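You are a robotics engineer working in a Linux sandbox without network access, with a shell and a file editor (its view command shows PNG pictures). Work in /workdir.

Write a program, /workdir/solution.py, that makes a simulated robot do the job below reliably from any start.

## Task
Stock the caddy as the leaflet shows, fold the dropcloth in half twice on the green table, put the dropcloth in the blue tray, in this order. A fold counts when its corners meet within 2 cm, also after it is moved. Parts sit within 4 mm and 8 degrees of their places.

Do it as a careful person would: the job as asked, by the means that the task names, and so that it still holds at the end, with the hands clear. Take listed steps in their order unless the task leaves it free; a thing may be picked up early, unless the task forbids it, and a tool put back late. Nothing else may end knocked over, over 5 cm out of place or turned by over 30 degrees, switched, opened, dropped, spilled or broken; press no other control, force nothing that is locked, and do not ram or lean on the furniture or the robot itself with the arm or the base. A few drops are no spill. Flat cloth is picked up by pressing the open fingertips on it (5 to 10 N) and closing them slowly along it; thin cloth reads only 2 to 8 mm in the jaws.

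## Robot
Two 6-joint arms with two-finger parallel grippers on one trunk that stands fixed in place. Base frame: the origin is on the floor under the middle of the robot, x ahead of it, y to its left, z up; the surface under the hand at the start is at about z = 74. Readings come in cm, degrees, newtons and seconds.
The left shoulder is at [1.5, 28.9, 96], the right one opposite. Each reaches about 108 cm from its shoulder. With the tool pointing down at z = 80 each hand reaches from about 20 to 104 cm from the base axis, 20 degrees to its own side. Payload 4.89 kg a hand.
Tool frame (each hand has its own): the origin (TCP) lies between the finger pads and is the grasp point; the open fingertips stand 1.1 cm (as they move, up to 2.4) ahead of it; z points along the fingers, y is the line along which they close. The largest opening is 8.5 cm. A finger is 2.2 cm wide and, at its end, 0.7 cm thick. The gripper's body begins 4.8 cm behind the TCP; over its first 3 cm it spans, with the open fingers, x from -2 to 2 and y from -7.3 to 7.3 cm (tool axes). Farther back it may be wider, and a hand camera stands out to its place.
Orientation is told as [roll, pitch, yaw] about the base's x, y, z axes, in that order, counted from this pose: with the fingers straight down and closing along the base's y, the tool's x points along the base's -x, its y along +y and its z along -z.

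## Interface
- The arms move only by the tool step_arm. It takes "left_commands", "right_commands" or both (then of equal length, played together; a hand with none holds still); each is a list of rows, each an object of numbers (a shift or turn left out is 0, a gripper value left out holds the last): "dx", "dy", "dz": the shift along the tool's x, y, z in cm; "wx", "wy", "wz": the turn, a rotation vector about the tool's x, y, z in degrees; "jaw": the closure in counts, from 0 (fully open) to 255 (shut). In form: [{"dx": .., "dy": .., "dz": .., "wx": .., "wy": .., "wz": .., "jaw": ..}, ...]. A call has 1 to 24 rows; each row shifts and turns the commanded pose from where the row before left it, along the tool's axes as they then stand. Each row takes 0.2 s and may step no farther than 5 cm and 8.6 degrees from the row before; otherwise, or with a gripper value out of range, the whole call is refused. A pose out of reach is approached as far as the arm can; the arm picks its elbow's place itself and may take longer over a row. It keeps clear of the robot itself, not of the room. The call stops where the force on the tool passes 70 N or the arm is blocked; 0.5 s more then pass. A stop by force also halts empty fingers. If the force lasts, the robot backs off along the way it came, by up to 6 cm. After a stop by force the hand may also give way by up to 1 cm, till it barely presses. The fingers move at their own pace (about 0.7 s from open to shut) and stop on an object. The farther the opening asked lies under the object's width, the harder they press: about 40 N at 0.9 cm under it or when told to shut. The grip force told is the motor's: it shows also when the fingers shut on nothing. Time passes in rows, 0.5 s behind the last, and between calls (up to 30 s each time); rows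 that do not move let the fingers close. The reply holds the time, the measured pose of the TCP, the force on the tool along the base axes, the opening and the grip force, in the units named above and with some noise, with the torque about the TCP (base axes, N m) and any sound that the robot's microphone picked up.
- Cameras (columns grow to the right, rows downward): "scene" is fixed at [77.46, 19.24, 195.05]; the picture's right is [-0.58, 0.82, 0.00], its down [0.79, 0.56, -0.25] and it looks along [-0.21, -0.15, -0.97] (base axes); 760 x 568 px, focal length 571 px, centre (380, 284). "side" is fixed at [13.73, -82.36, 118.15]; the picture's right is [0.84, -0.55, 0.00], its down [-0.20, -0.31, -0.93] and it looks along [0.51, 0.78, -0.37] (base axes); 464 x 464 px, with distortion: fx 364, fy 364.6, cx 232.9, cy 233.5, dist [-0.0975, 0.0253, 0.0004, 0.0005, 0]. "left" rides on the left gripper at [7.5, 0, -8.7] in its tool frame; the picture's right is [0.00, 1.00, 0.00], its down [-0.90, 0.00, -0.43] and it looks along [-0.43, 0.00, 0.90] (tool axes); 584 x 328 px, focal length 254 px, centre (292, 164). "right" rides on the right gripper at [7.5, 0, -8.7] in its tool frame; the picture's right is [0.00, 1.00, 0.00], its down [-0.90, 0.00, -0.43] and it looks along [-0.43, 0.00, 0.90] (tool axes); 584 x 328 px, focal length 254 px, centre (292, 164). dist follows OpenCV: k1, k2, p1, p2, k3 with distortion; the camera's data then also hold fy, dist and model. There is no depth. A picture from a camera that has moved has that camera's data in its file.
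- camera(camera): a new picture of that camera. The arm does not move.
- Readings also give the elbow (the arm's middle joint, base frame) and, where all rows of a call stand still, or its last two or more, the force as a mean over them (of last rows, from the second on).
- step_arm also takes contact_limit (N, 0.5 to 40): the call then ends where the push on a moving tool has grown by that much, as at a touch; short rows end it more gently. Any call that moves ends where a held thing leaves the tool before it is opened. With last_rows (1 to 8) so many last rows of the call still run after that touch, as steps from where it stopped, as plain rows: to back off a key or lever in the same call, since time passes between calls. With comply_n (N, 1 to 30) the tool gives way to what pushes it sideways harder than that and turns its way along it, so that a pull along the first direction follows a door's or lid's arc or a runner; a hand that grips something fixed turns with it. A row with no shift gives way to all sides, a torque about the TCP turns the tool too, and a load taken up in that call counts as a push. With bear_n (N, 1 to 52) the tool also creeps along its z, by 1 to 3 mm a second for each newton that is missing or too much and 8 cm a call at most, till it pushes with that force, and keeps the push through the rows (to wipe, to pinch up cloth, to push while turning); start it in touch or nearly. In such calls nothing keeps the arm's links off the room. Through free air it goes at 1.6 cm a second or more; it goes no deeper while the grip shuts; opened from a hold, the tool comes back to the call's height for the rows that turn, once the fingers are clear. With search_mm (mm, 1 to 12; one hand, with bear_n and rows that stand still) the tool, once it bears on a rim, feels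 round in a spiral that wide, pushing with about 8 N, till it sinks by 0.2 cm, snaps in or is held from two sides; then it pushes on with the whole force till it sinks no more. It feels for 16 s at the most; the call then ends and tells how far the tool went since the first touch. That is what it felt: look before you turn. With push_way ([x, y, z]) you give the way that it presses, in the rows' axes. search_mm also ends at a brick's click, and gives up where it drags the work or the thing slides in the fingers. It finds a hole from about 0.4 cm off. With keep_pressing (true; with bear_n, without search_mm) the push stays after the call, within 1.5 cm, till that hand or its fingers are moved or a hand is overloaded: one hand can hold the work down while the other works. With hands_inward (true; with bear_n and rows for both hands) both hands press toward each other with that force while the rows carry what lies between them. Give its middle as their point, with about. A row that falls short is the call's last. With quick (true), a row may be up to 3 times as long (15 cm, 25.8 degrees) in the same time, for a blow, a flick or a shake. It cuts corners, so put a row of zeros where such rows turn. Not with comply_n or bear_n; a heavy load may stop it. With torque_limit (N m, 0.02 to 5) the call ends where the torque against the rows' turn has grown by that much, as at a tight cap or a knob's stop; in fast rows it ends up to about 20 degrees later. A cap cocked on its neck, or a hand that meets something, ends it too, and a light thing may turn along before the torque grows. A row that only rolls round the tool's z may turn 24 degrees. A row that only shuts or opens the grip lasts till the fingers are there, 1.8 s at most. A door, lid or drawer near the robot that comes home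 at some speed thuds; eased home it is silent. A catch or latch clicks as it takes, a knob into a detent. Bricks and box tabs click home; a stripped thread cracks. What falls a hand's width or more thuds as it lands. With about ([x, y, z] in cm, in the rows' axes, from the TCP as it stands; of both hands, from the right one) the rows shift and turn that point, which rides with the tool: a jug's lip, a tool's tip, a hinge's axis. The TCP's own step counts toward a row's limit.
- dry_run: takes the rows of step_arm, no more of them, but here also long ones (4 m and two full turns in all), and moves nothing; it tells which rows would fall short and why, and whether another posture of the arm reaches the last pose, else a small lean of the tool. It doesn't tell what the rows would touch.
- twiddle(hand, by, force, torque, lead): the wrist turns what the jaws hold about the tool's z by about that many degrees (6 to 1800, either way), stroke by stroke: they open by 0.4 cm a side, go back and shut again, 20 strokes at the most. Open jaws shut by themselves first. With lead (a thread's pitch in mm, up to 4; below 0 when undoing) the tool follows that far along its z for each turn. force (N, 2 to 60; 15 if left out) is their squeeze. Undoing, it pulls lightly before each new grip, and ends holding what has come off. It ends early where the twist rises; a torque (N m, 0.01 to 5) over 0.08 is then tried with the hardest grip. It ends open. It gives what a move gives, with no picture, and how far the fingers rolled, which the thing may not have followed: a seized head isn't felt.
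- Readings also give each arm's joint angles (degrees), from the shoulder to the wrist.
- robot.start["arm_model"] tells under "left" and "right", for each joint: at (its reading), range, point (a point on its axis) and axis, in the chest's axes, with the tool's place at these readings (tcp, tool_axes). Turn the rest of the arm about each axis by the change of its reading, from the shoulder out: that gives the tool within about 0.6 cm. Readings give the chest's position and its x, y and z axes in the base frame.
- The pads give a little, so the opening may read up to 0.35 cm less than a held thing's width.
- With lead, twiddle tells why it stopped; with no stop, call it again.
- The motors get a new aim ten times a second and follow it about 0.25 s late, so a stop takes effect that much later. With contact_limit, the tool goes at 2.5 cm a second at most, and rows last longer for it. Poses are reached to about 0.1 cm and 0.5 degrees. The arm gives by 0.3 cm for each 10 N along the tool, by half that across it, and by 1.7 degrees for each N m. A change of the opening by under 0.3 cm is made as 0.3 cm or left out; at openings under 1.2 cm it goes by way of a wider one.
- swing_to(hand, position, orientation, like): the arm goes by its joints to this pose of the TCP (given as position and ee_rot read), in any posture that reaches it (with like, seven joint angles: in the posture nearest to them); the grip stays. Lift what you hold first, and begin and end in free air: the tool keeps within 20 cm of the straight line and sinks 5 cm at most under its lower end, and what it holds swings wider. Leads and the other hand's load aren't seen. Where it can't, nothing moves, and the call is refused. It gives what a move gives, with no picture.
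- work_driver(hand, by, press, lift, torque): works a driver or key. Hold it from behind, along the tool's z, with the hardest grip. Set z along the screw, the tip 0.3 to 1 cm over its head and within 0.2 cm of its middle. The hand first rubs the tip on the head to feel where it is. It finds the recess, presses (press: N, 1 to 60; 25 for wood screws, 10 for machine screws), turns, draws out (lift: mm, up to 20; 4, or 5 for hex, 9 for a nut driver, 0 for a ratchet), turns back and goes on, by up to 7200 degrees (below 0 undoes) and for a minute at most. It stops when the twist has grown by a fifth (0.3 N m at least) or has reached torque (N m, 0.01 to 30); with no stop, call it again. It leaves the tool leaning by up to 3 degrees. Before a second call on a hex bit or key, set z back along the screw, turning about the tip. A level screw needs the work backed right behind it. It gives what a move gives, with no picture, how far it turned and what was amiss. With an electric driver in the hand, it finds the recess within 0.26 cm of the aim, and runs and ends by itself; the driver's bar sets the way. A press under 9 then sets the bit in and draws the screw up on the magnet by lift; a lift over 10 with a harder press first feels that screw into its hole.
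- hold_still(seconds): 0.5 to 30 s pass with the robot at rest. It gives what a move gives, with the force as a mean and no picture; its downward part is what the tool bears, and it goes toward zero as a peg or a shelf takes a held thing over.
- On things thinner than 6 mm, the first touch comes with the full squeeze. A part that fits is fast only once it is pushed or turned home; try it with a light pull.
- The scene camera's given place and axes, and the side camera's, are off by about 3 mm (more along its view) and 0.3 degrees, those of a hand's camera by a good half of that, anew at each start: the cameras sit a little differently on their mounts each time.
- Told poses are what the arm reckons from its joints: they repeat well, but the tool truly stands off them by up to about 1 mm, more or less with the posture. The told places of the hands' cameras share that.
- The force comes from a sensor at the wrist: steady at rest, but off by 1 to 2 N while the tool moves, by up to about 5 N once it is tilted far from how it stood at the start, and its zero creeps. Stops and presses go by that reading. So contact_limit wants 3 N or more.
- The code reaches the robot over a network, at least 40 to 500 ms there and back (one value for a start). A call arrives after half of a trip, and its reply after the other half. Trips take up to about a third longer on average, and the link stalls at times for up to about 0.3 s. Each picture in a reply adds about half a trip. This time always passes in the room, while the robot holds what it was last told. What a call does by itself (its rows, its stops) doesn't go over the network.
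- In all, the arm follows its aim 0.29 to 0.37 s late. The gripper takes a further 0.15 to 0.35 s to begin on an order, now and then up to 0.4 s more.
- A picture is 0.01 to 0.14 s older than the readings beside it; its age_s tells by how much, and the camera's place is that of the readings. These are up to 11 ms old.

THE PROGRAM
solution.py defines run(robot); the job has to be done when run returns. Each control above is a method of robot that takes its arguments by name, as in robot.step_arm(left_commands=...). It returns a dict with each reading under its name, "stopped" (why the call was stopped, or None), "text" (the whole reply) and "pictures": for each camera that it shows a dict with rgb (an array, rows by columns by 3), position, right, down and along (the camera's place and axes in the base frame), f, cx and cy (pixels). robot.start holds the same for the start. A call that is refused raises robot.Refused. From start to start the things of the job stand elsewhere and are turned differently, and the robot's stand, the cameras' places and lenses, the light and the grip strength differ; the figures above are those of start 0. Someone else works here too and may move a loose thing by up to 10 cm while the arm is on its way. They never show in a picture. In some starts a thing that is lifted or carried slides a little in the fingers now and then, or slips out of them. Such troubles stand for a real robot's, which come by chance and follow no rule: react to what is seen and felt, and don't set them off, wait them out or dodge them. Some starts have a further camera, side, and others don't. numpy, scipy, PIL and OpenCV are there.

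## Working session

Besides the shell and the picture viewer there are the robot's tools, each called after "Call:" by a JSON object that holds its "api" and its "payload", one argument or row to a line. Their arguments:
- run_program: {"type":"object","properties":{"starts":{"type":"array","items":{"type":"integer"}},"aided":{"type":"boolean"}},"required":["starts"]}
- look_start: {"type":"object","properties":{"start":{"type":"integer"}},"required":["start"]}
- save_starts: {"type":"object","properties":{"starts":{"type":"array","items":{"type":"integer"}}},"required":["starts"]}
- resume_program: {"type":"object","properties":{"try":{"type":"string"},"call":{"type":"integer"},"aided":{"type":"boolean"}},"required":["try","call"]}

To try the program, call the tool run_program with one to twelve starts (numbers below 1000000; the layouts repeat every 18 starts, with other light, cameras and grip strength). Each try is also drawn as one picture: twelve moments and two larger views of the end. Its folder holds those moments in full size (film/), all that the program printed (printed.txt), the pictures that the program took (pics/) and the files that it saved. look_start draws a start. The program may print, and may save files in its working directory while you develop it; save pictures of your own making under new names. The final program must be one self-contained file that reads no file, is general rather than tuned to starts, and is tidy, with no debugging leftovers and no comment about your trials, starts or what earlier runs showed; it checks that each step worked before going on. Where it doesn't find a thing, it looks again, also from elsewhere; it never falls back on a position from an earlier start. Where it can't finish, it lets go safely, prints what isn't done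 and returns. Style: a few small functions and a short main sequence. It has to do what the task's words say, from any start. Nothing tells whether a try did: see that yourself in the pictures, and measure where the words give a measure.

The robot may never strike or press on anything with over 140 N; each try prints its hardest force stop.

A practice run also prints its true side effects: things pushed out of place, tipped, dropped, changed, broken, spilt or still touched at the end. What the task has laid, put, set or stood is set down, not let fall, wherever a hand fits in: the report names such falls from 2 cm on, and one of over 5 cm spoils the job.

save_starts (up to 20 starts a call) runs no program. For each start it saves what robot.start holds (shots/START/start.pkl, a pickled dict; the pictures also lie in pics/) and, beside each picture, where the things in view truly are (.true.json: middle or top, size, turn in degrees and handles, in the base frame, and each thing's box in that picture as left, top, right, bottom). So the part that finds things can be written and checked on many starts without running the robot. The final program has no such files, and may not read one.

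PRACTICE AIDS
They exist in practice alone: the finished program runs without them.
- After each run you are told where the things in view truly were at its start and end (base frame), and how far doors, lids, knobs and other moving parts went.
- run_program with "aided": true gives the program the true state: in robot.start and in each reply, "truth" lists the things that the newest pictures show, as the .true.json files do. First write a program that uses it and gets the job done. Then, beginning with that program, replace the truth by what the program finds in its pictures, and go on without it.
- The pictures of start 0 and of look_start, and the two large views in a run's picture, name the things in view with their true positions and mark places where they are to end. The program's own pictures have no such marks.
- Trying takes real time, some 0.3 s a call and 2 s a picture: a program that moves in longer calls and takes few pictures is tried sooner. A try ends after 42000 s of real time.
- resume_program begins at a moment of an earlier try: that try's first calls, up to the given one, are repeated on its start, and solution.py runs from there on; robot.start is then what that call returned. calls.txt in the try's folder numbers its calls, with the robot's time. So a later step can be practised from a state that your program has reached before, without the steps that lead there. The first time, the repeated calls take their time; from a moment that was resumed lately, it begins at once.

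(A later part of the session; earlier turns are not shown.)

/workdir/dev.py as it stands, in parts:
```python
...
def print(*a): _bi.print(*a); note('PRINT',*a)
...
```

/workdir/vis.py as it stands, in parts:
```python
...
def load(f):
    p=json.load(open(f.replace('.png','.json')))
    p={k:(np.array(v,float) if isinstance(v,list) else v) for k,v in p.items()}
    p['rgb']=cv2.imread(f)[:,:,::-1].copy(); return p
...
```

View /workdir/v/a.png

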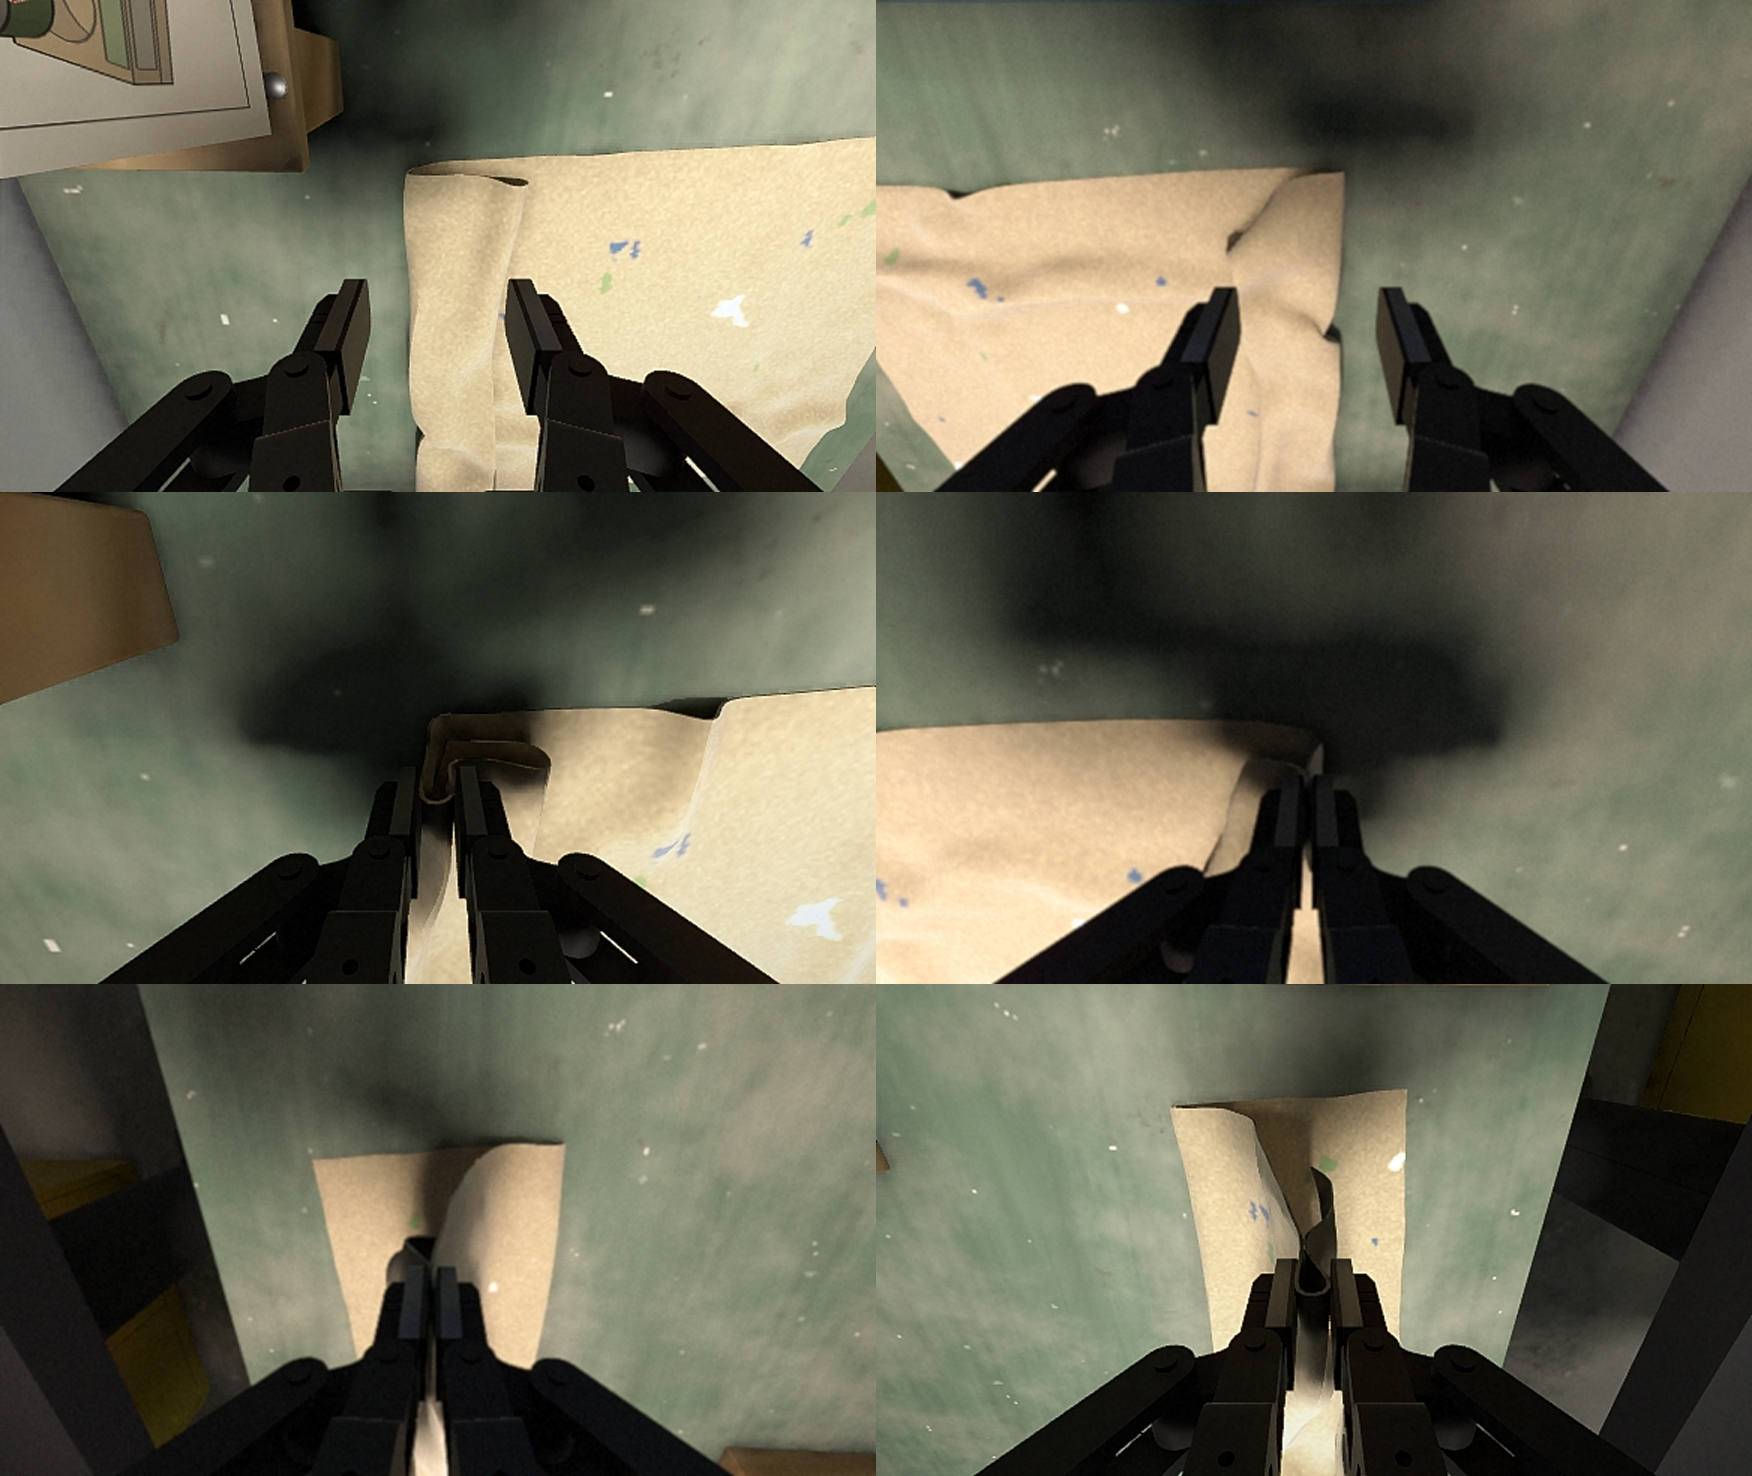

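```bash
cd /workdir; cat src/p4_stock.py
```

```text
# ---------------------------------------------------------------- stocking the caddy

CARRY = TABLE + 14
Grasp = namedtuple("Grasp", "tool hover over exit")


class Part:
    """A part, its seat in the caddy's frame, and the height at which it meets that seat."""

    def __init__(self, name, shape, colour, seat, rim, rivals=()):
        self.name, self.shape, self.tint, self.rivals = name, shape, colour, rivals
        self.seat, self.rim = vec(*seat), rim
        self.pose, self.held, self.seated = None, None, False


def leaflet_parts(patches):
    """The parts in the leaflet's order; each pot belongs in the well behind the patch of its colour."""
    white = patches[norm(patches[:, :2]).argmin()]
    return [Part("sanding block", BLOCK, white + (0.03, -0.02, -1.1), SLOT, CADDY_TOP),
            Part("tape roll", TAPE, white + (-0.49, 0.49, -0.4), HUB, TABLE + 2.4),
            Part("filler bottle", BOTTLE, white + (0.62, -0.85, -0.7), HUB, TABLE + 2.4),
            *(Part("roller sleeve", SLEEVE, white + (0.03, -0.58, -0.4), peg, TABLE + 6) for peg in PEGS),
            *(Part("sample pot", POT, patch, (WELL_X, y), CADDY_TOP, patches) for patch, y in zip(patches, WELLS_Y))]


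def solid_of(shape, pose):
    radius = shape.radius + 0.07 * (shape is POT)
    return Solid(pose.place[:2], heading(pose.axes[:, 0]), vec(*shape.half), radius,
                 pose.place[2], pose.place[2] + shape.height)


class Bench:
    """Where the caddy, the parts and the furniture were last seen."""

    def __init__(self, caddy, corner, shelf, parts):
        self.caddy, self.corner, self.shelf, self.parts, self.tray = caddy, corner, shelf, parts, None

    def in_caddy(self, xy, z):
        return Pose(placed(vec(*xy, z), self.caddy[:2], self.caddy[2]), spin(self.caddy[2]))

    def caddy_solids(self):
        blocks = [((0, 0), (9.2, 13), 0, CADDY_FLOOR), ((-5.4, 0), (3.8, 13), 0, CADDY_TOP),
                  (SLOT, (5.2, 1.9), 0, CADDY_TOP), *((peg, (0, 0), 0.35, TABLE + 6) for peg in PEGS)]
        return [Solid(self.in_caddy(xy, 0).place[:2], self.caddy[2], vec(*half), radius, TABLE, top)
                for xy, half, radius, top in blocks]

    def stocked_caddy(self):
        return Solid(self.caddy[:2], self.caddy[2], vec(9.2, 13), 0, TABLE, CADDY_FLOOR + 10)

    def part_solids(self, without=None):
        poses = [(part, self.in_caddy(part.seat, CADDY_FLOOR) if part.seated else part.pose) for part in self.parts]
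        return [solid_of(part.shape, pose) for part, pose in poses if pose and part is not without]

    def furniture(self):
        """The table, and the leaflet's stand with its shelf, legs and sloping board."""
        return [Solid(self.corner + (35, 63), 0, vec(35, 63), 0, 0, TABLE),
                Solid(self.shelf + (10, 0), 0, vec(10, 22.4), 0, SHELF_TOP - 1.8, SHELF_TOP),
                Solid(self.shelf + (12.5, 0), 0, vec(10, 20), 0, TABLE, SHELF_TOP),
                Solid(self.shelf + (11, 0), 0, vec(10, 21.5), 0, SHELF_TOP, SHELF_TOP + 27, 0.72)]

    def solids(self, without=None):
        return self.furniture() + self.caddy_solids() + self.part_solids(without)


def survey_views(arms, caddy):
    """Pictures that together cover the table around the caddy."""
    rise(arms, RIGHT)
    eyes = ((2, 4, 38, 18), (4, 25, 40, 15), (18, 22, 40, 10), (18, 4, 40, 10), (22, -9, 35, 12))
    return [arms.view(RIGHT, vec(caddy[:2] + (x, y), TABLE + z), 0, pitch, 1.5) for x, y, z, pitch in eyes]


def rise(arms, hand, height=CARRY + 4.5):
    if arms.aim[hand].place[2] < height - 0.5:
        arms.move(hand, at_height(arms.aim[hand], height), step=3)


def study_bench(arms):
    """Find the caddy, calibrate the right camera on it, then find the furniture and the parts."""
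    for eye in ((42, -35), (58, -35), (45, -10), (35, -55), (45, 15)):
        first = arms.view(RIGHT, vec(*eye, TABLE + 48), width=1.5)
        caddy = find_caddy([first], vec(*eye) + (8, 0), (28, 32))
        if caddy is not None:
            break
    else:
        raise Setback("the caddy was not found")
    views = ((-3, -4, 30, 70, 15), (-3, 4, 30, -70, 15), (-5, 0, 34, 0, 20))
    close = [arms.view(RIGHT, vec(caddy[:2] + (x, y), TABLE + z), yaw, pitch) for x, y, z, yaw, pitch in views]
    wide = survey_views(arms, caddy)
    caddy, arms.camera_error[RIGHT] = calibrate([first, wide[0], *close], caddy)
    pictures = [picture.correct(arms.camera_error[RIGHT]) for picture in [first, *close, *wide]]
    bench = Bench(caddy, *find_furniture(pictures, caddy), leaflet_parts(patch_tints(close[-1], caddy)))
    note("bench", bench.caddy, bench.corner - caddy[:2], bench.shelf - caddy[:2])
    find_parts(pictures, bench)
    return bench


def find_parts(pictures, bench):
    """Note where each part that is not yet seated stands."""
    low, high = bench.corner - 1, vec(bench.shelf[0] + 2, bench.caddy[1] + 45)
    for part in bench.parts:
        part.pose = None
    for part in bench.parts:
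        if not part.seated:
            others = bench.part_solids()
            found = find_standing(pictures, part, (low + high) / 2, (high - low) / 2, 0.2)
            part.pose = next((pose for pose in found if gap(pose.place + (0, 0, 2), others) > 1), None)


def survey(arms, bench):
    pictures = survey_views(arms, bench.caddy)
    locate_caddy(pictures[0], bench, bench.part_solids())
    find_parts(pictures, bench)


def locate_caddy(picture, bench, solids):
    caddy, quality = fit_caddy([picture], bench.caddy, solids)
    note("caddy", caddy, quality)
    if quality < 0.6:
        caddy = find_caddy([picture], bench.caddy[:2], (13, 13))
    if caddy is None:
        raise Setback("the caddy is not where it was")
    bench.caddy = caddy


def locate_part(arms, part):
    """Measure a part from close above."""
    if part.pose is None:
        raise Setback("it was not found")
    rise(arms, RIGHT)
    picture = arms.view(RIGHT, vec(part.pose.place[:2] - (8, 0), TABLE + 26.5), 0, 0, part.shape.width + 1.4)
    found = find_standing([picture], part, part.pose.place[:2], (1.5, 1.5), 0.1)
    if not found:
        raise Setback("it is no longer where it was")
    part.pose = found[0]


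def grasp_poses(shape, pose):
    """Tool poses that would hold a standing part, each with a cost for being awkward."""
    yaws, offsets, rolls = range(-120, 121, 15), (0,), (0,)
    if shape is BLOCK:
        yaws = [wrap(heading(pose.axes[:, 0]) + flip) for flip in (0, 180)]
        offsets, rolls = (0, -1.5, 1.5, -3, 3, -3.8, 3.8), (0, -7, 7)
    sides = (-4.38, 4.38) if shape is TAPE else (0,)
    pitches = (0, -15, 15, -30, 30, -45, 45, -60, 60)
    for yaw, pitch, roll, offset, side, share in product(yaws, pitches, rolls, offsets, sides, (1, 0.7)):
        axes = tool_axes(yaw, pitch, roll)
        pad = pose.place + placed(vec(offset, side, shape.height - shape.depth * share + 1), (0, 0), yaw)
        cost = abs(yaw) / 400 + abs(offset) / 15 + abs(pitch) / 50 + 0.5 * bool(pitch or roll) + 0.7 * (1 - share)
        yield cost, Pose(pad - axes[:, 2] * (fingertip(shape.width) - 1), axes)


def check_grasp(bench, part, tool):
    """The way to and from a grasp, and the least room that the hand and the part have on it."""
    shape, solids = part.shape, bench.solids(part)
    hand = spread_out(tool, hand_points(shape.width + 1.4))
    body = hand[(hand - tool.place) @ tool.axes[:, 2] < -5]
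    back = -6 * tool.axes[:, 2]
    over = back + (0, 0, max(0, CARRY - hand[:, 2].min() - back[2]))
    room = min(gap(hand + vec(0, 0, 0), solids).min(), gap(body, [solid_of(shape, part.pose)]).min(),
               *(gap(hand + back + (over - back) * share, solids).min() for share in (0, 0.3, 0.6)))
    rim = spread_out(part.pose, shape.top[:, 0])
    overlap = rim[:, 0].max() - bench.shelf[0] + 1.2 if rim[:, 1].min() < bench.shelf[1] + 23.5 else 0
    exits = [vec(0, 0, 0.4)]
    if overlap > 0:
        exits = [vec(-overlap, overlap * slant, 0.4) for slant in (0, -0.6, 0.6, -1.2, 1.2, -2, 2)]
    both = np.concatenate([hand, rim])
    rooms = [min(gap(both + way + (0, 0, lift), solids).min() for lift in (0, 3, 6)) for way in exits]
    best = int(np.argmax(np.minimum(rooms, 0.8)))
    return min(room, rooms[best]), Grasp(tool, shifted(tool, back), shifted(tool, over), exits[best])


def plan_grasp(arms, bench, part):
    """The least awkward grasp that has room and is in reach, or None."""
    rated = []
    for cost, tool in sorted(grasp_poses(part.shape, part.pose), key=lambda entry: entry[0]):
        if len(rated) > 6 and max(entry[0] for entry in rated) > 1.1 - cost:
            break
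        room, grasp = check_grasp(bench, part, tool)
        if room > 0.25:
            rated.append((min(room, 1.1) - cost, room, grasp))
    for _, room, grasp in sorted(rated, key=lambda entry: -entry[0])[:25]:
        if arms.reaches({RIGHT: [grasp.over, grasp.hover, grasp.tool, shifted(grasp.tool, grasp.exit + (0, 0, CARRY - TABLE))]}):
            note("grasp", part.name, room, grasp.tool.place, grasp.tool.axes[:, 2], heading(-grasp.tool.axes[:, 0]), grasp.exit)
            return grasp
    return None


def holds(arms, part):
    return abs(arms.width(RIGHT) - part.shape.width) < 0.4 and arms.squeeze(RIGHT) > 4


def pick_up(arms, part, grasp):
    """Take a part and lift it over the others; its pose in the tool frame goes into part.held."""
    shape = part.shape
    arms.move(RIGHT, grasp.over, width=shape.width + 1.4)
    if arms.feel(RIGHT, grasp.hover, grasp.tool):
        guesses = [shifted(part.pose, vec(shift, 0)) for shift in around(0.4)]
        pose, quality = best_fit([arms.look(RIGHT)], shape, guesses, STANDING)
        note("before closing", pose.place - part.pose.place, quality)
        if quality > FAIR_FIT - 0.1 and norm(pose.place - part.pose.place) < 0.6:
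            arms.grip([RIGHT], shape.width - (0.4 if shape is TAPE else 0.7))
    if not holds(arms, part):
        arms.grip([RIGHT], shape.width + 1.4)
        arms.move(RIGHT, grasp.hover, grasp.over, step=1.5)
        raise Setback("the fingers did not get hold of it")
    part.held, part.pose = relative(grasp.tool, part.pose), None
    out = shifted(grasp.tool, grasp.exit)
    up = shifted(out, (0, 0, CARRY - TABLE - grasp.exit[2]))
    arms.move(RIGHT, out, out, up, up, step=(0.8, 1, 3, 1))


def carrying(held, pose):
    """The tool pose that brings a held part to this pose."""
    return compose(pose, relative(held, Pose(np.zeros(3), np.eye(3))))


def plan_release(arms, bench, part, spot, turns):
    """Of the part's possible turns at a spot, the one that leaves the hand most room; None if there is none."""
    hand, solids, rated = hand_points(part.shape.width + 0.8), bench.solids(part), []
    for angle in turns:
        tool = carrying(part.held, Pose(spot.place, spot.axes @ spin(angle)))
        room = gap(spread_out(tool, hand), solids).min()
        if room > 0.05:
            rated.append((min(room, 0.7) - abs(wrap(heading(tool.axes[:, 1]) - 90)) / 100, angle, tool))
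    for _, angle, tool in sorted(rated, key=lambda entry: -entry[0])[:12]:
        if arms.reaches({RIGHT: [shifted(tool, (0, 0, CARRY - spot.place[2])), tool]}):
            return angle
    return None


def measure_held(arms, bench, part):
    """Measure the part in the fingers and the caddy under it in one picture."""
    if not holds(arms, part):
        raise Setback("it slipped out of the fingers")
    picture = arms.look(RIGHT)
    held, quality = find_in_hand(picture, part.shape, part.held)
    note("held", held.place - part.held.place, turn_between(part.held.axes, held.axes), quality)
    if quality > FAIR_FIT:
        part.held = held
    locate_caddy(picture, bench, bench.part_solids() + [solid_of(part.shape, compose(picture.tool, part.held))])


def insert(arms, bench, part):
    """Lower the held part into its seat; tells whether it went in."""
    turns = (0, 180) if part.shape is BLOCK else range(0, 360, 5)
    angle = plan_release(arms, bench, part, bench.in_caddy(part.seat, CADDY_FLOOR), turns)
    if angle is None:
        return False

    def tool(xy, z):
        spot = bench.in_caddy(xy, z)
        return carrying(part.held, Pose(spot.place, spot.axes @ spin(angle)))

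    for shift in [vec(0, 0), *around(0.14)[:5]]:
        arms.move(RIGHT, tool((WELL_X, part.seat[1]), CARRY), step=4)
        measure_held(arms, bench, part)
        above, start = tool(part.seat + shift, CARRY), tool(part.seat + shift, part.rim + 0.7)
        arms.move(RIGHT, above, above, start, step=2.5)
        error = vec((compose(arms.pose(RIGHT), part.held).place - compose(start, part.held).place)[:2], 0)
        end = shifted(tool(part.seat + shift, CADDY_FLOOR - 0.7), -error)
        arms.feel(RIGHT, shifted(start, -error), end, limit=5, step=0.3)
        foot = compose(arms.pose(RIGHT), part.held).place[2]
        note("insert", part.name, shift, error, foot)
        if holds(arms, part) and foot < (part.rim + 0.35 if part.shape is TAPE else CADDY_FLOOR + 0.8):
            return True
        arms.move(RIGHT, above, above, step=2)
    return False


def let_go(arms, part):
    arms.grip([RIGHT], part.shape.width + 0.8)
    part.held = None
    clear = shifted(arms.aim[RIGHT], -6 * arms.aim[RIGHT].axes[:, 2])
    arms.move(RIGHT, clear, at_height(clear, max(clear.place[2], CARRY + 4.5)), step=(2, 3))


def set_aside(arms, bench, part):
    """Stand the held part on the roomiest free spot of the table."""
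    spots = level_grid(bench.caddy[:2] + (13, 12), (14, 18), TABLE + 2, 2).reshape(-1, 3)
    shelf = Solid(bench.shelf + (7, 0), 0, vec(10, 24), 0, TABLE, SHELF_TOP)
    cloth_side = Solid(bench.caddy[:2] + (0, 56), 0, vec(60, 30), 0, TABLE, SHELF_TOP)
    room = gap(spots, bench.caddy_solids()[1:] + bench.part_solids(part) + [shelf, cloth_side]
               + [bench.caddy_solids()[0]._replace(top=SHELF_TOP)])
    for index in np.argsort(-room)[:6]:
        spot = Pose(vec(spots[index, :2], TABLE), np.eye(3))
        angle = plan_release(arms, bench, part, spot, (0, 180) if part.shape is BLOCK else range(0, 360, 15))
        if angle is not None:
            down = carrying(part.held, Pose(spot.place, spin(angle)))
            above = shifted(down, (0, 0, CARRY - TABLE))
            arms.move(RIGHT, at_height(arms.aim[RIGHT], max(arms.aim[RIGHT].place[2], above.place[2])), above, above,
                      shifted(down, (0, 0, 2.5)), step=3)
            arms.feel(RIGHT, shifted(down, (0, 0, -0.3)), limit=4, step=0.3)
            part.pose = Pose(spot.place, spin(angle))
            return let_go(arms, part)
    raise Unfinished(f"there is no room to put the {part.name} down")


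def is_seated(pictures, bench, part):
    seat = bench.in_caddy(part.seat, CADDY_FLOOR)
    pose, quality = fit_part(pictures, part.shape, seat, (0.3, 0.3, 0.2, 1, 1, 2), bench.part_solids(part))
    note("seated?", part.name, pose.place - seat.place, quality)
    return quality > 0.42 and norm(pose.place - seat.place) < 0.7


def make_room(arms, bench, part):
    """Move the nearest loose neighbour of a part out of the way."""
    others = [other for other in bench.parts if other.pose and other is not part]
    for other in sorted(others, key=lambda other: norm(other.pose.place - part.pose.place))[:2]:
        locate_part(arms, other)
        grasp = plan_grasp(arms, bench, other)
        if grasp:
            pick_up(arms, other, grasp)
            return set_aside(arms, bench, other)
    raise Setback("there is no room to take hold of it")


def advance(arms, bench, part):
    """Bring a part into its seat, or at least a step nearer to that."""
    locate_part(arms, part)
    grasp = plan_grasp(arms, bench, part)
    if grasp is None:
        return make_room(arms, bench, part)
    pick_up(arms, part, grasp)
    if grasp.tool.axes[2, 2] > -0.999 or not insert(arms, bench, part):
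        return set_aside(arms, bench, part)
    let_go(arms, part)
    part.seated = is_seated([arms.look(RIGHT)], bench, part)


def recover(arms, bench):
    """After a setback: put down what is held and look the table over again."""
    for part in bench.parts:
        if part.held and holds(arms, part):
            set_aside(arms, bench, part)
        part.held = None
    survey(arms, bench)


def stock_caddy(arms, bench):
    for part in bench.parts:
        for _ in range(7):
            try:
                advance(arms, bench, part)
            except Setback as setback:
                print(f"{part.name}: {setback}")
                recover(arms, bench)
            if part.seated:
                break
        else:
            raise Unfinished(f"the {part.name} is not in the caddy")
```

```bash
cd /workdir; cat t17.py; python3 - <<'E'
import pickle,numpy as np
L=pickle.load(open('layouts.pkl','rb'))
for k in sorted(L):
    c,T=L[k]; t=[t for t in T if t['name']=='blue tray'][0]; p=np.array(t.get('centre',t.get('top'))[:2]); a=np.radians(t['yaw']+90)
    R=np.array([[np.cos(a),-np.sin(a)],[np.sin(a),np.cos(a)]]); q=np.array([p+R@(np.array([16.15,12.15])*s) for s in((1,1),(1,-1),(-1,1),(-1,-1))])-c[:2]
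    q=q[np.argsort(q[:,1])][:2]; print(k,np.round(c[:2]),'tray',p,t['yaw'],'low corners',np.round(q[np.argsort(q[:,0])]).tolist(),'dR',np.hypot(*(p-(6,-42))).round())
E
```

```text
exec(open('dv.py').read())
import sys
def truth(*a): return np.array([[40,-13,74],[40,22,74],[60,0,90],[60,10,90.]])
tr=truth
def note(*a):
    if isinstance(a[0],str): print(*a)
class Fake:
    class Refused(Exception): pass
    def __init__(s):
        s.P={LEFT:Pose(vec(45,25,115),tool_axes()),RIGHT:Pose(vec(45,-10,115),tool_axes())}; s.w={LEFT:8.5,RIGHT:8.5}; s.start=s.read(); s.log=[]
    def read(s):
        r={'stopped':None}
        for h,p in s.P.items():
            r[h+'_position']=p.place; r[h+'_ee_rot']=Rotation.from_matrix(p.axes@np.diag([-1.,1,-1])).as_euler('xyz',degrees=True); r[h+'_ft_force']=[0,0,max(0,33*(74-p.place[2]-p.axes[2,2]*fingertip(s.w[h])))]; r[h+'_grip_width']=max(s.w[h],0.3); r[h+'_grip_force']=30
        return r
    def dry_run(s,**k): return {'text':'ok'}
    def camera(s,camera): return {'pictures':{camera:S[0]['pic']}}
    def step_arm(s,**k):
        for h in HANDS:
            for row in k.get(h+'_commands',[]):
                d=vec(*[row.get(n,0) for n in('dx','dy','dz')]); w=vec(*[row.get(n,0) for n in('wx','wy','wz')]); assert norm(d)<5 and norm(w)<8.6
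                s.P[h]=compose(s.P[h],Pose(d,turn(w)))
                if 'jaw' in row: s.w[h]=8.52-0.0334*row['jaw']
            assert len(k.get(h+'_commands',[]))<=24
        r=s.read(); print('   ',*[(np.round(spread_out(s.P[h],vec(0,0,fingertip(s.w[h])))-(0,0,74),1).tolist(),np.round(r[h+'_ee_rot']).astype(int).tolist()) for h in HANDS if h+'_commands' in k],round(s.w[LEFT],1),*[x for x in k if 'comm' not in x]); return r
S=snaps(25,'',run='011'); b=bench_at(39,-33); b.tray=see_tray([P(S[0])],b); print(b.tray,lane(b))
sh=see_cloth([P(S[0])],b)
def rect(x0,x1,y0,y1):
    o=np.concatenate([np.linspace(a,c,int(norm(vec(*a)-c)/0.2),endpoint=False) for a,c in (((x0,y0),(x1,y0)),((x1,y0),(x1,y1)),((x1,y1),(x0,y1)),((x0,y1),(x0,y0)))]); return Sheet(o,(x1-x0)*(y1-y0),o.mean(0),find_tips(o),True)
def check_layers(*a): pass
if __name__=='__main__':
    arms=Arms(Fake()); spread(arms,b,sh,[])
    r=rect(30,60,-13,17); r=r._replace(tips=r.tips[:1]); arms=Arms(Fake()); spread(arms,b,r,[])
    r=rect(30,66,-13,22); _sc=see_cloth; see_cloth=lambda *a:rect(20,57.5,-12,23)
    arms=Arms(Fake()); fold_lengthwise(arms,b,first_feasible(arms,b,first_fold_plans(b,r)))
    arms=Arms(Fake()); V['tail2']=-0.3; fold_across(arms,b,rect(33,58,-13,22),vec(1,0))
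    find_tray=lambda *a:0
    arms=Arms(Fake()); carry_to_tray(arms,b,rect(33,58,4,22),vec(1,0))
0 [ 44. -28.] tray [59.7 51. ] -72.0 low corners [[4.0, 62.0], [35.0, 72.0]] dR 107.0
1 [ 54. -23.] tray [74.7 66.7] -86.0 low corners [[5.0, 76.0], [38.0, 79.0]] dR 129.0
2 [ 34. -23.] tray [51.  58.6] -110.0 low corners [[-2.0, 76.0], [28.0, 65.0]] dR 110.0
3 [ 39. -33.] tray [57.8 43.5] -95.0 low corners [[2.0, 66.0], [34.0, 63.0]] dR 100.0
4 [ 39. -28.] tray [52.3 53.8] -92.0 low corners [[-3.0, 70.0], [29.0, 69.0]] dR 106.0
5 [ 39. -38.] tray [48.2 49.1] -101.0 low corners [[-9.0, 78.0], [23.0, 72.0]] dR 100.0
6 [ 54. -33.] tray [72.7 48.2] -84.0 low corners [[4.0, 67.0], [36.0, 71.0]] dR 112.0
7 [ 39. -33.] tray [48.4 49.4] -73.0 low corners [[-2.0, 66.0], [28.0, 76.0]] dR 101.0
8 [ 49. -33.] tray [63.5 52.2] -113.0 low corners [[-5.0, 80.0], [25.0, 68.0]] dR 110.0
9 [ 49. -38.] tray [56.4 42.5] -79.0 low corners [[-6.0, 65.0], [26.0, 72.0]] dR 98.0
10 [ 54. -38.] tray [62.4 39.1] -73.0 low corners [[-3.0, 61.0], [27.0, 70.0]] dR 99.0
11 [ 44. -33.] tray [63.3 49.6] -89.0 low corners [[3.0, 70.0], [36.0, 71.0]] dR 108.0
12 [ 54. -48.] tray [61.5 36.6] -90.0 low corners [[-9.0, 72.0], [24.0, 72.0]] dR 96.0
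13 [ 39. -48.] tray [55.4 34.7] -87.0 low corners [[1.0, 70.0], [33.0, 71.0]] dR 91.0
14 [ 49. -33.] tray [61.6 54.1] -95.0 low corners [[-5.0, 76.0], [28.0, 74.0]] dR 111.0
15 [ 39. -48.] tray [58.5 35.7] -111.0 low corners [[0.0, 78.0], [30.0, 67.0]] dR 94.0
16 [ 44. -38.] tray [63.  45.2] -84.0 low corners [[4.0, 69.0], [36.0, 73.0]] dR 104.0
17 [ 44. -33.] tray [65.5 53.4] -88.0 low corners [[6.0, 74.0], [38.0, 75.0]] dR 112.0
```

```bash
cd /workdir; cat src/p2_vision.py src/p3_parts.py; cat ds.py
```

```text
# ---------------------------------------------------------------- pictures

PRIOR_WEIGHT = 2.0


class Picture:
    """A picture from a hand's camera, with the fingers masked out."""

    def __init__(self, data, tool, width):
        self.rgb = np.asarray(data["rgb"], np.float32)
        self.tool = tool
        self.told = Pose(vec(*data["position"]), np.array([data[k] for k in ("right", "down", "along")]).T)
        self.focal, self.centre = data["f"], vec(data["cx"], data["cy"])
        self.correct(np.zeros(6))
        self.free = np.ones(self.rgb.shape[:2], np.uint8)
        for finger in spread_out(tool, finger_sections(width)):
            for pair in zip(finger, finger[1:]):
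                self.hide(np.concatenate(pair))
        self.free = cv2.erode(self.free, np.ones((11, 11), np.uint8))

    def hide(self, corners):
        """Mask out a convex body."""
        cv2.fillConvexPoly(self.free, cv2.convexHull(self.pixels(corners).clip(-2e4, 2e4).astype(np.int32)), 0)

    def correct(self, error):
        """Allow for the camera's shift and turn on its mount."""
        self.eye = self.told.place + self.told.axes @ error[:3]
        self.axes = self.told.axes @ turn(error[3:])
        return self

    def pixels(self, points):
        local = (points - self.eye) @ self.axes
        return self.centre + self.focal * local[..., :2] / np.maximum(local[..., 2:], 0.1)

    def shows(self, points, solids=()):
        """Which points are in the picture and hidden neither by the fingers nor by the solids."""
        seen = sample(self.free, self.pixels(points), cv2.BORDER_CONSTANT) > 0
        if solids:
            sight = points[:, None] + unit(self.eye - points)[:, None] * np.arange(0.6, 16, 0.4)[:, None]
            seen &= gap(sight, solids).min(1) > 0.15
        return seen

    def colours(self, points):
        return sample(self.rgb, self.pixels(points))


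def sample(image, pixels, border=cv2.BORDER_REPLICATE):
    grid = (pixels - 0.5).reshape(len(pixels), -1, 2).astype(np.float32)
    values = cv2.remap(image, grid, None, cv2.INTER_LINEAR, borderMode=border)
    return values.reshape(pixels.shape[:-1] + image.shape[2:])


def level_grid(centre, half, z, cell):
    """Points of a level grid; its rows run along x and its columns along y."""
    x, y = (c + np.arange(-h, h + cell / 2, cell) for c, h in zip(centre, half))
    return np.stack(np.meshgrid(x, y, [z], indexing="ij"), -1)[:, :, 0]


def edge_directions(picture, grid):
    """The doubled direction of the colour edges on a grid, as complex numbers no longer than 1."""
    image = np.log(cv2.GaussianBlur(picture.rgb, (0, 0), 0.8) + 12)
    view = sample(image, picture.pixels(grid))
    slope = np.gradient(view, axis=0) + 1j * np.gradient(view, axis=1)
    energy = (np.abs(slope) ** 2).sum(-1)
    seen = picture.shows(grid)
    noise = 12 * np.median(energy[seen]) if seen.any() else 1
    return seen * (slope ** 2).sum(-1) / (energy + noise + 1e-9), seen.astype(np.float32)


def match_level(pictures, grid, outline, yaws):
    """For each yaw and grid point: how many pieces of a level outline lie on edges, and how many are seen."""
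    cell = grid[1, 0, 0] - grid[0, 0, 0]
    field, cover = map(sum, zip(*(edge_directions(picture, grid) for picture in pictures)))
    size = int(norm(outline[..., :2]).max() / cell) + 1
    sums = []
    for yaw in yaws:
        edges = placed(outline, (0, 0), yaw)
        along = unit(edges[:, 1] - edges[:, 0]) @ (1, 1j, 0)
        kernel = np.zeros((2 * size + 1,) * 2, complex)
        kernel[tuple(np.round(edges[:, 0, :2].T / cell).astype(int) + size)] = -along ** 2
        sums.append((correlate(field.real, kernel.real) + correlate(field.imag, kernel.imag),
                     np.maximum(correlate(cover, np.abs(kernel)), 0.7 * np.abs(kernel).sum())))
    return np.array(sums)


def correlate(image, kernel):
    return cv2.filter2D(image.astype(np.float32), -1, kernel.astype(np.float32), borderType=cv2.BORDER_CONSTANT)


def best_matches(pictures, centre, half, cell, outline, yaws=(0,), count=1):
    """The best separate places in a region for an outline made of level edges, as (score, xy, yaw)."""
    grid = level_grid(centre, np.add(half, norm(outline[..., :2]).max()), 0, cell)
    levels = np.round(outline[:, 0, 2] * 2)
    sums = sum(match_level(pictures, grid + vec(0, 0, part[:, 0, 2].mean()), part, yaws)
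               for part in (outline[levels == level] for level in set(levels)))
    scores = sums[:, 0] / sums[:, 1]
    score = np.where((np.abs(grid[..., :2] - centre) <= half).all(-1), scores.max(0), -1)
    matches = []
    for _ in range(count):
        peak = np.unravel_index(score.argmax(), score.shape)
        matches.append((score[peak], grid[peak][:2], yaws[scores.argmax(0)[peak]]))
        score[norm(grid - grid[peak]) < 1.5] = -1
    return matches


def nearest_edges(picture, edges, reach):
    """For each edge piece: the colour edge across it in the picture, its normal and its weight."""
    pixels = picture.pixels(edges)
    along = unit(pixels[:, 1] - pixels[:, 0])
    normal = along @ [[0, 1], [-1, 0]]
    steps = np.arange(-reach - 1.5, reach + 1.6, 0.5)
    strip = normal[:, None, None] * steps[:, None, None] + along[:, None, None] * vec(-2, -1, 0, 1, 2)[:, None]
    profile = sample(picture.rgb, pixels[:, :1, None] + strip).mean(2)
    slope, steps = norm(profile[:, 4:] - profile[:, :-4]), steps[2:-2]
    before, middle, after = slope[:, :-2], slope[:, 1:-1], slope[:, 2:]
    peaks = middle * (middle >= np.maximum(before, after)) * np.exp(-(steps[1:-1] / reach) ** 2)
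    best = np.arange(len(edges)), peaks.argmax(1)
    offset = steps[1:-1][best[1]] + 0.25 * ((after - before) / (2 * middle - before - after + 1e-6))[best].clip(-1, 1)
    weight = (peaks[best] > 0) * middle[best] ** 2 / (middle[best] ** 2 + 8 ** 2)
    return pixels[:, 0] + normal * offset[:, None], normal, weight


def fit_edges(model, guess, spread, solids=(), reaches=(5, 3, 2)):
    """Fit the numbers of model(numbers) -> [(picture, edge pieces)] to the pictures' edges.

    Returns the numbers and the share of the visible edge pieces that agree with them.
    """
    numbers = np.array(guess, float)

    def misfits(trial):
        return np.concatenate([((picture.pixels(edges[seen, 0]) - target) * normal).sum(1)
                               for (picture, edges), (seen, target, normal, _) in zip(model(trial), found)])

    for reach in reaches:
        found = []
        for picture, edges in model(numbers):
            seen = picture.shows(edges[:, 0], solids)
            found.append((seen, *(values[seen] for values in nearest_edges(picture, edges, reach))))
        weight = np.concatenate([entry[3] for entry in found])
        if len(weight) < 15:
            return numbers, 0.0
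        for _ in range(4):
            misfit = misfits(numbers)
            slopes = np.transpose([(misfits(numbers + step) - misfit) * 100 for step in np.diag(spread) / 100])
            trust = weight / (1 + (misfit * 4 / reach) ** 2)
            curvature = slopes.T * trust @ slopes + np.eye(len(numbers)) * PRIOR_WEIGHT
            pull = slopes.T * trust @ misfit + (numbers - guess) / spread * PRIOR_WEIGHT
            numbers = numbers - np.linalg.solve(curvature, pull) * spread
    return numbers, float(np.mean(weight * (np.abs(misfits(numbers)) < 1.2)))


# ---------------------------------------------------------------- the caddy and its parts

Shape = namedtuple("Shape", "half radius height top spots tolerance width depth")

POT = Shape((0, 0), 2.17, 5.8, np.concatenate([ring(1.81, 5.84), ring(2.19, 5.78)]), ring(1.2, 5.8),
            (0.22, 0.22, 2.5), 4.48, 2.2)
SLEEVE = Shape((0, 0), 1.745, 10, np.concatenate([ring(1.74, 10), ring(0.44, 9.83, count=12)]), ring(1.1, 10),
               (0.32, 0.4, 2.5), 3.5, 3.6)
BOTTLE = Shape((0, 0), 1.78, 10, ring(1.055, 10), ring(0.6, 10), (0.4, 0.8, 9), 3.5, 4.8)
TAPE = Shape((0, 0), 5.0, 3.6, np.concatenate([ring(5, 3.6, count=72), ring(3.8, 3.6)]), ring(4.45, 3.6),
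             (0.25, 0.25, 2.5), 1.24, 1.7)
BLOCK = Shape((4.62, 1.24), 0, 6.6, frame(4.62, 1.24, 6.56), frame(3.5, 0.6, 6.6), (0.1, 0.12, 1.2), 2.5, 3.0)

WELL_X, WELLS_Y = -4.6, (9.6, 3.2, -3.2, -9.6)
HUB, SLOT, PEGS = (4.0, 0.0), (3.8, -10.0), ((6.8, 9.81), (1.0, 9.81))
CADDY_FLOOR, CADDY_TOP = TABLE + 0.9, TABLE + 3.0
SHELF_TOP = TABLE + 10.0
GOOD_FIT, FAIR_FIT = 0.8, 0.52
STANDING = (1, 1, 0.01, 0.03, 0.03, 5)
CADDY_FRONT = np.concatenate([frame(0.81, 2.6, CADDY_TOP, -8.13, y) for y in WELLS_Y]
                             + [ring(2.3, CADDY_TOP, WELL_X, y, 32) for y in WELLS_Y]
                             + [frame(3.8, 13.02, CADDY_TOP, -5.41)])
CADDY_EDGES = np.concatenate([CADDY_FRONT, ring(3.62, TABLE + 2.35, *HUB), ring(1.95, TABLE + 2.35, *HUB, 32),
                              line((9.2, -7, CADDY_FLOOR), (9.2, 13, CADDY_FLOOR)),
                              line((-1, 13, CADDY_FLOOR), (9.2, 13, CADDY_FLOOR))])


def tint(colour):
    """Redness, blueness and brightness of a colour, on a log scale."""
    red, green, blue = np.log(np.moveaxis(colour, -1, 0) + 4)
    return np.stack([red - green, blue - green, (red + green + blue) / 3], -1)


def patch_tints(picture, caddy):
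    """The tints of the colour patches in front of the wells."""
    spots = [placed(frame(0.4, 2, CADDY_TOP, -8.13, y)[:, 0], caddy[:2], caddy[2]) for y in WELLS_Y]
    return tint(np.array([np.median(picture.colours(points), axis=0) for points in spots]))


def outline(shape, eye):
    """The edges of a part that can be seen from eye, all in the part's own frame."""
    body = 7.6 if shape is BOTTLE else 4.2 if shape is POT else shape.height
    if shape is BLOCK:
        foot = frame(*shape.half, 0.05)
        corners = [vec(4.6, 1.16) * sign for sign in product((-1, 1), repeat=2)]
        corners = [corner for corner in corners if ((eye[:2] - corner) * corner > 0).any()]
    else:
        foot = ring(shape.radius, 0.05, count=72)
        aside = np.degrees(np.arccos(min(1, shape.radius / norm(eye[:2]))))
        corners = [shape.radius * toward(heading(eye) + side * aside) for side in (-1, 1) if aside]
    outward = (foot[:, 1] - foot[:, 0])[:, [1, 0]] * (1, -1)
    foot = foot[(outward * (eye - foot[:, 0])[:, :2]).sum(1) > 0]
    return np.concatenate([shape.top, foot] + [line((*c, 0), (*c, body)) for c in corners])


def fit_part(pictures, shape, pose, spread, solids=()):
    """Refine a part's pose (the middle of its foot, and its axes); returns it with the fit's quality.

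    The spread allows for shifts and turns along the tool's axes and for a squeeze between its fingers.
    """
    outlines = [outline(shape, (picture.eye - pose.place) @ pose.axes) for picture in pictures]
    tcp, (_, across, _) = pictures[0].tool.place, pictures[0].tool.axes.T
    axes = pictures[0].tool.axes if len(spread) > 6 else np.eye(3)
    pivot = tcp if len(spread) > 6 else pose.place

    def moved(numbers):
        rotation = turn(axes @ numbers[3:6])
        return Pose(pivot + axes @ numbers[:3] + rotation @ (pose.place - pivot), rotation @ pose.axes)

    def model(numbers):
        trial = moved(numbers)
        shapes = [spread_out(trial, edges) for edges in outlines]
        return [(picture, edges - numbers[6:].sum() * ((edges - tcp) @ across)[..., None] * across)
                for picture, edges in zip(pictures, shapes)]

    guess = vec(np.zeros(6), spread[6:])
    numbers, quality = fit_edges(model, guess, vec(*spread), solids, (7, 5, 3, 2))
    return moved(numbers), quality


def best_fit(pictures, shape, poses, spread, solids=()):
    """Fit a part from the first guess and, unless that fit is clearly good, from all the others too."""
    best = fit_part(pictures, shape, poses[0], spread, solids)
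    if best[1] > GOOD_FIT:
        return best
    other = max((fit_part(pictures, shape, pose, spread, solids) for pose in poses[1:]), key=lambda fit: fit[1])
    return other if other[1] > best[1] + 0.04 else best


def has_colour(pictures, part, pose):
    """Whether the top of a thing at this pose has the part's colour rather than that of one like it."""
    spots = spread_out(pose, part.shape.spots[:, 0])
    colours = np.concatenate([picture.colours(spots)[picture.shows(spots)] for picture in pictures])
    if len(colours) < 8:
        return False
    misses = norm((tint(np.median(colours, axis=0)) - [part.tint, *part.rivals]) / part.shape.tolerance)
    return misses[0] < 1 and misses[0] == misses.min()


def find_standing(pictures, part, centre, half, cell):
    """Poses at which such a part stands upright in a region, the best first."""
    shape, found = part.shape, []
    yaws = range(-90, 90, 4) if shape is BLOCK else (0,)
    for score, xy, yaw in best_matches(pictures, centre, half, cell, shape.top + (0, 0, TABLE), yaws, 14):
        poses = [Pose(vec(xy + shift, TABLE), spin(yaw)) for shift in around(0.45)]
        if score > 0.2 and has_colour(pictures, part, poses[0]):
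            pose, quality = best_fit(pictures, shape, poses, STANDING)
            found.append((score + quality, Pose(vec(pose.place[:2], TABLE), spin(heading(pose.axes[:, 0])))))
    note("found", part.name, [(round(score, 2), pose.place[:2]) for score, pose in found[:3]])
    return [pose for score, pose in sorted(found, key=lambda entry: -entry[0]) if score > 1]


def around(distance):
    return [vec(0, 0)] + [distance * toward(angle) for angle in (0, 180, 90, 270, 45, 225, 135, 315)]


def find_in_hand(picture, shape, held):
    """A held part's pose in the tool frame, starting from its last known one, and the fit's quality."""
    tool = picture.tool
    guesses = [Pose(turn([0, lean, 0]) @ held.place + (shift, 0, slide), turn([0, lean, 0]) @ held.axes)
               for lean, shift in ((0, 0), (0, -0.5), (0, 0.5), (-8, 0), (8, 0), (-16, 0), (16, 0))
               for slide in (0, 0.5, 1, 1.5, 2, 2.5)]
    spread = (0.2, 0.05, 0.15, 0.3, 1, 2 if shape is TAPE else 0.3, 0.06 if shape is TAPE else 1e-4)
    pose, quality = best_fit([picture], shape, [compose(tool, guess) for guess in guesses], spread)
    return relative(tool, pose), quality


def find_caddy(pictures, centre, half):
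    """The caddy's x, y and yaw in a region, or None."""
    score, xy, yaw = best_matches(pictures, centre, half, 0.2, CADDY_FRONT, range(-45, 46, 3))[0]
    caddy, quality = fit_caddy(pictures, vec(xy, yaw))
    note("caddy found", score, caddy, quality)
    return caddy if quality > 0.6 else None


def fit_caddy(pictures, caddy, solids=()):
    def model(numbers):
        return [(picture, placed(CADDY_EDGES, numbers[:2], numbers[2])) for picture in pictures]

    return fit_edges(model, caddy, vec(1, 1, 3), solids, (7, 5, 3, 2))


def calibrate(pictures, caddy):
    """The caddy's pose and how the camera sits on its mount, from views of the caddy from several sides."""
    def model(numbers):
        return [(picture.correct(numbers[3:]), placed(CADDY_EDGES, numbers[:2], numbers[2])) for picture in pictures]

    spread = vec(1, 1, 3, 0.2, 0.2, 0.2, 0.3, 0.3, 0.3)
    numbers, quality = fit_edges(model, vec(caddy, np.zeros(6)), spread, (), (7, 5, 3, 2))
    note("calibrated", numbers, quality)
    if quality < 0.65:
        raise Setback("the views of the caddy do not agree")
    return numbers[:3], numbers[3:]


def find_furniture(pictures, caddy):
    """The table's near right corner and the middle of the leaflet shelf's front edge."""
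    corner = np.concatenate([line((0, 0, TABLE), (0, 50, TABLE)), line((0, 0, TABLE), (35, 0, TABLE))])
    table = best_matches(pictures, caddy[:2] + (-19, -24), (9, 11), 0.25, corner)[0][1]
    grid = level_grid(table + (48, 23), (8, 14), SHELF_TOP - 1.8, 0.2)
    brightness = np.ma.masked_array([tint(picture.colours(grid))[..., 2] for picture in pictures],
                                    [~picture.shows(grid) for picture in pictures])
    out_of_shade = np.ma.median(brightness[:, 4:] - brightness[:, :-4], axis=(0, 2))
    front = grid[out_of_shade.argmax(), 0, 0]
    ends = np.concatenate([line((0, 22.4, SHELF_TOP), (3.5, 22.4, SHELF_TOP), 0.2),
                           line((0, -22.4, SHELF_TOP), (2, -22.4, SHELF_TOP), 0.2),
                           line((0, 20.4, SHELF_TOP), (0, 22.4, SHELF_TOP), 0.2)])
    return table, best_matches(pictures, vec(front, table[1] + 23), (0.08, 10), 0.15, ends)[0][1]
import pickle,glob,numpy as np,cv2
def snaps(start,tag='',run='007'):
    out=[]
    for f in sorted(glob.glob(f'runs/{run}_start{start}/snap*_{tag}*.pkl')):
        d=pickle.load(open(f,'rb')); d['file']=f; p=d['pic']
        d['pic']={k:(np.array(v,float) if isinstance(v,(list,tuple)) else v) for k,v in p.items()}; out.append(d)
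    return out
def bgr(d): return np.ascontiguousarray(d['pic']['rgb'][:,:,::-1])
def thing(d,n): return [t for t in d['truth'] if t['name'].startswith(n)]
```

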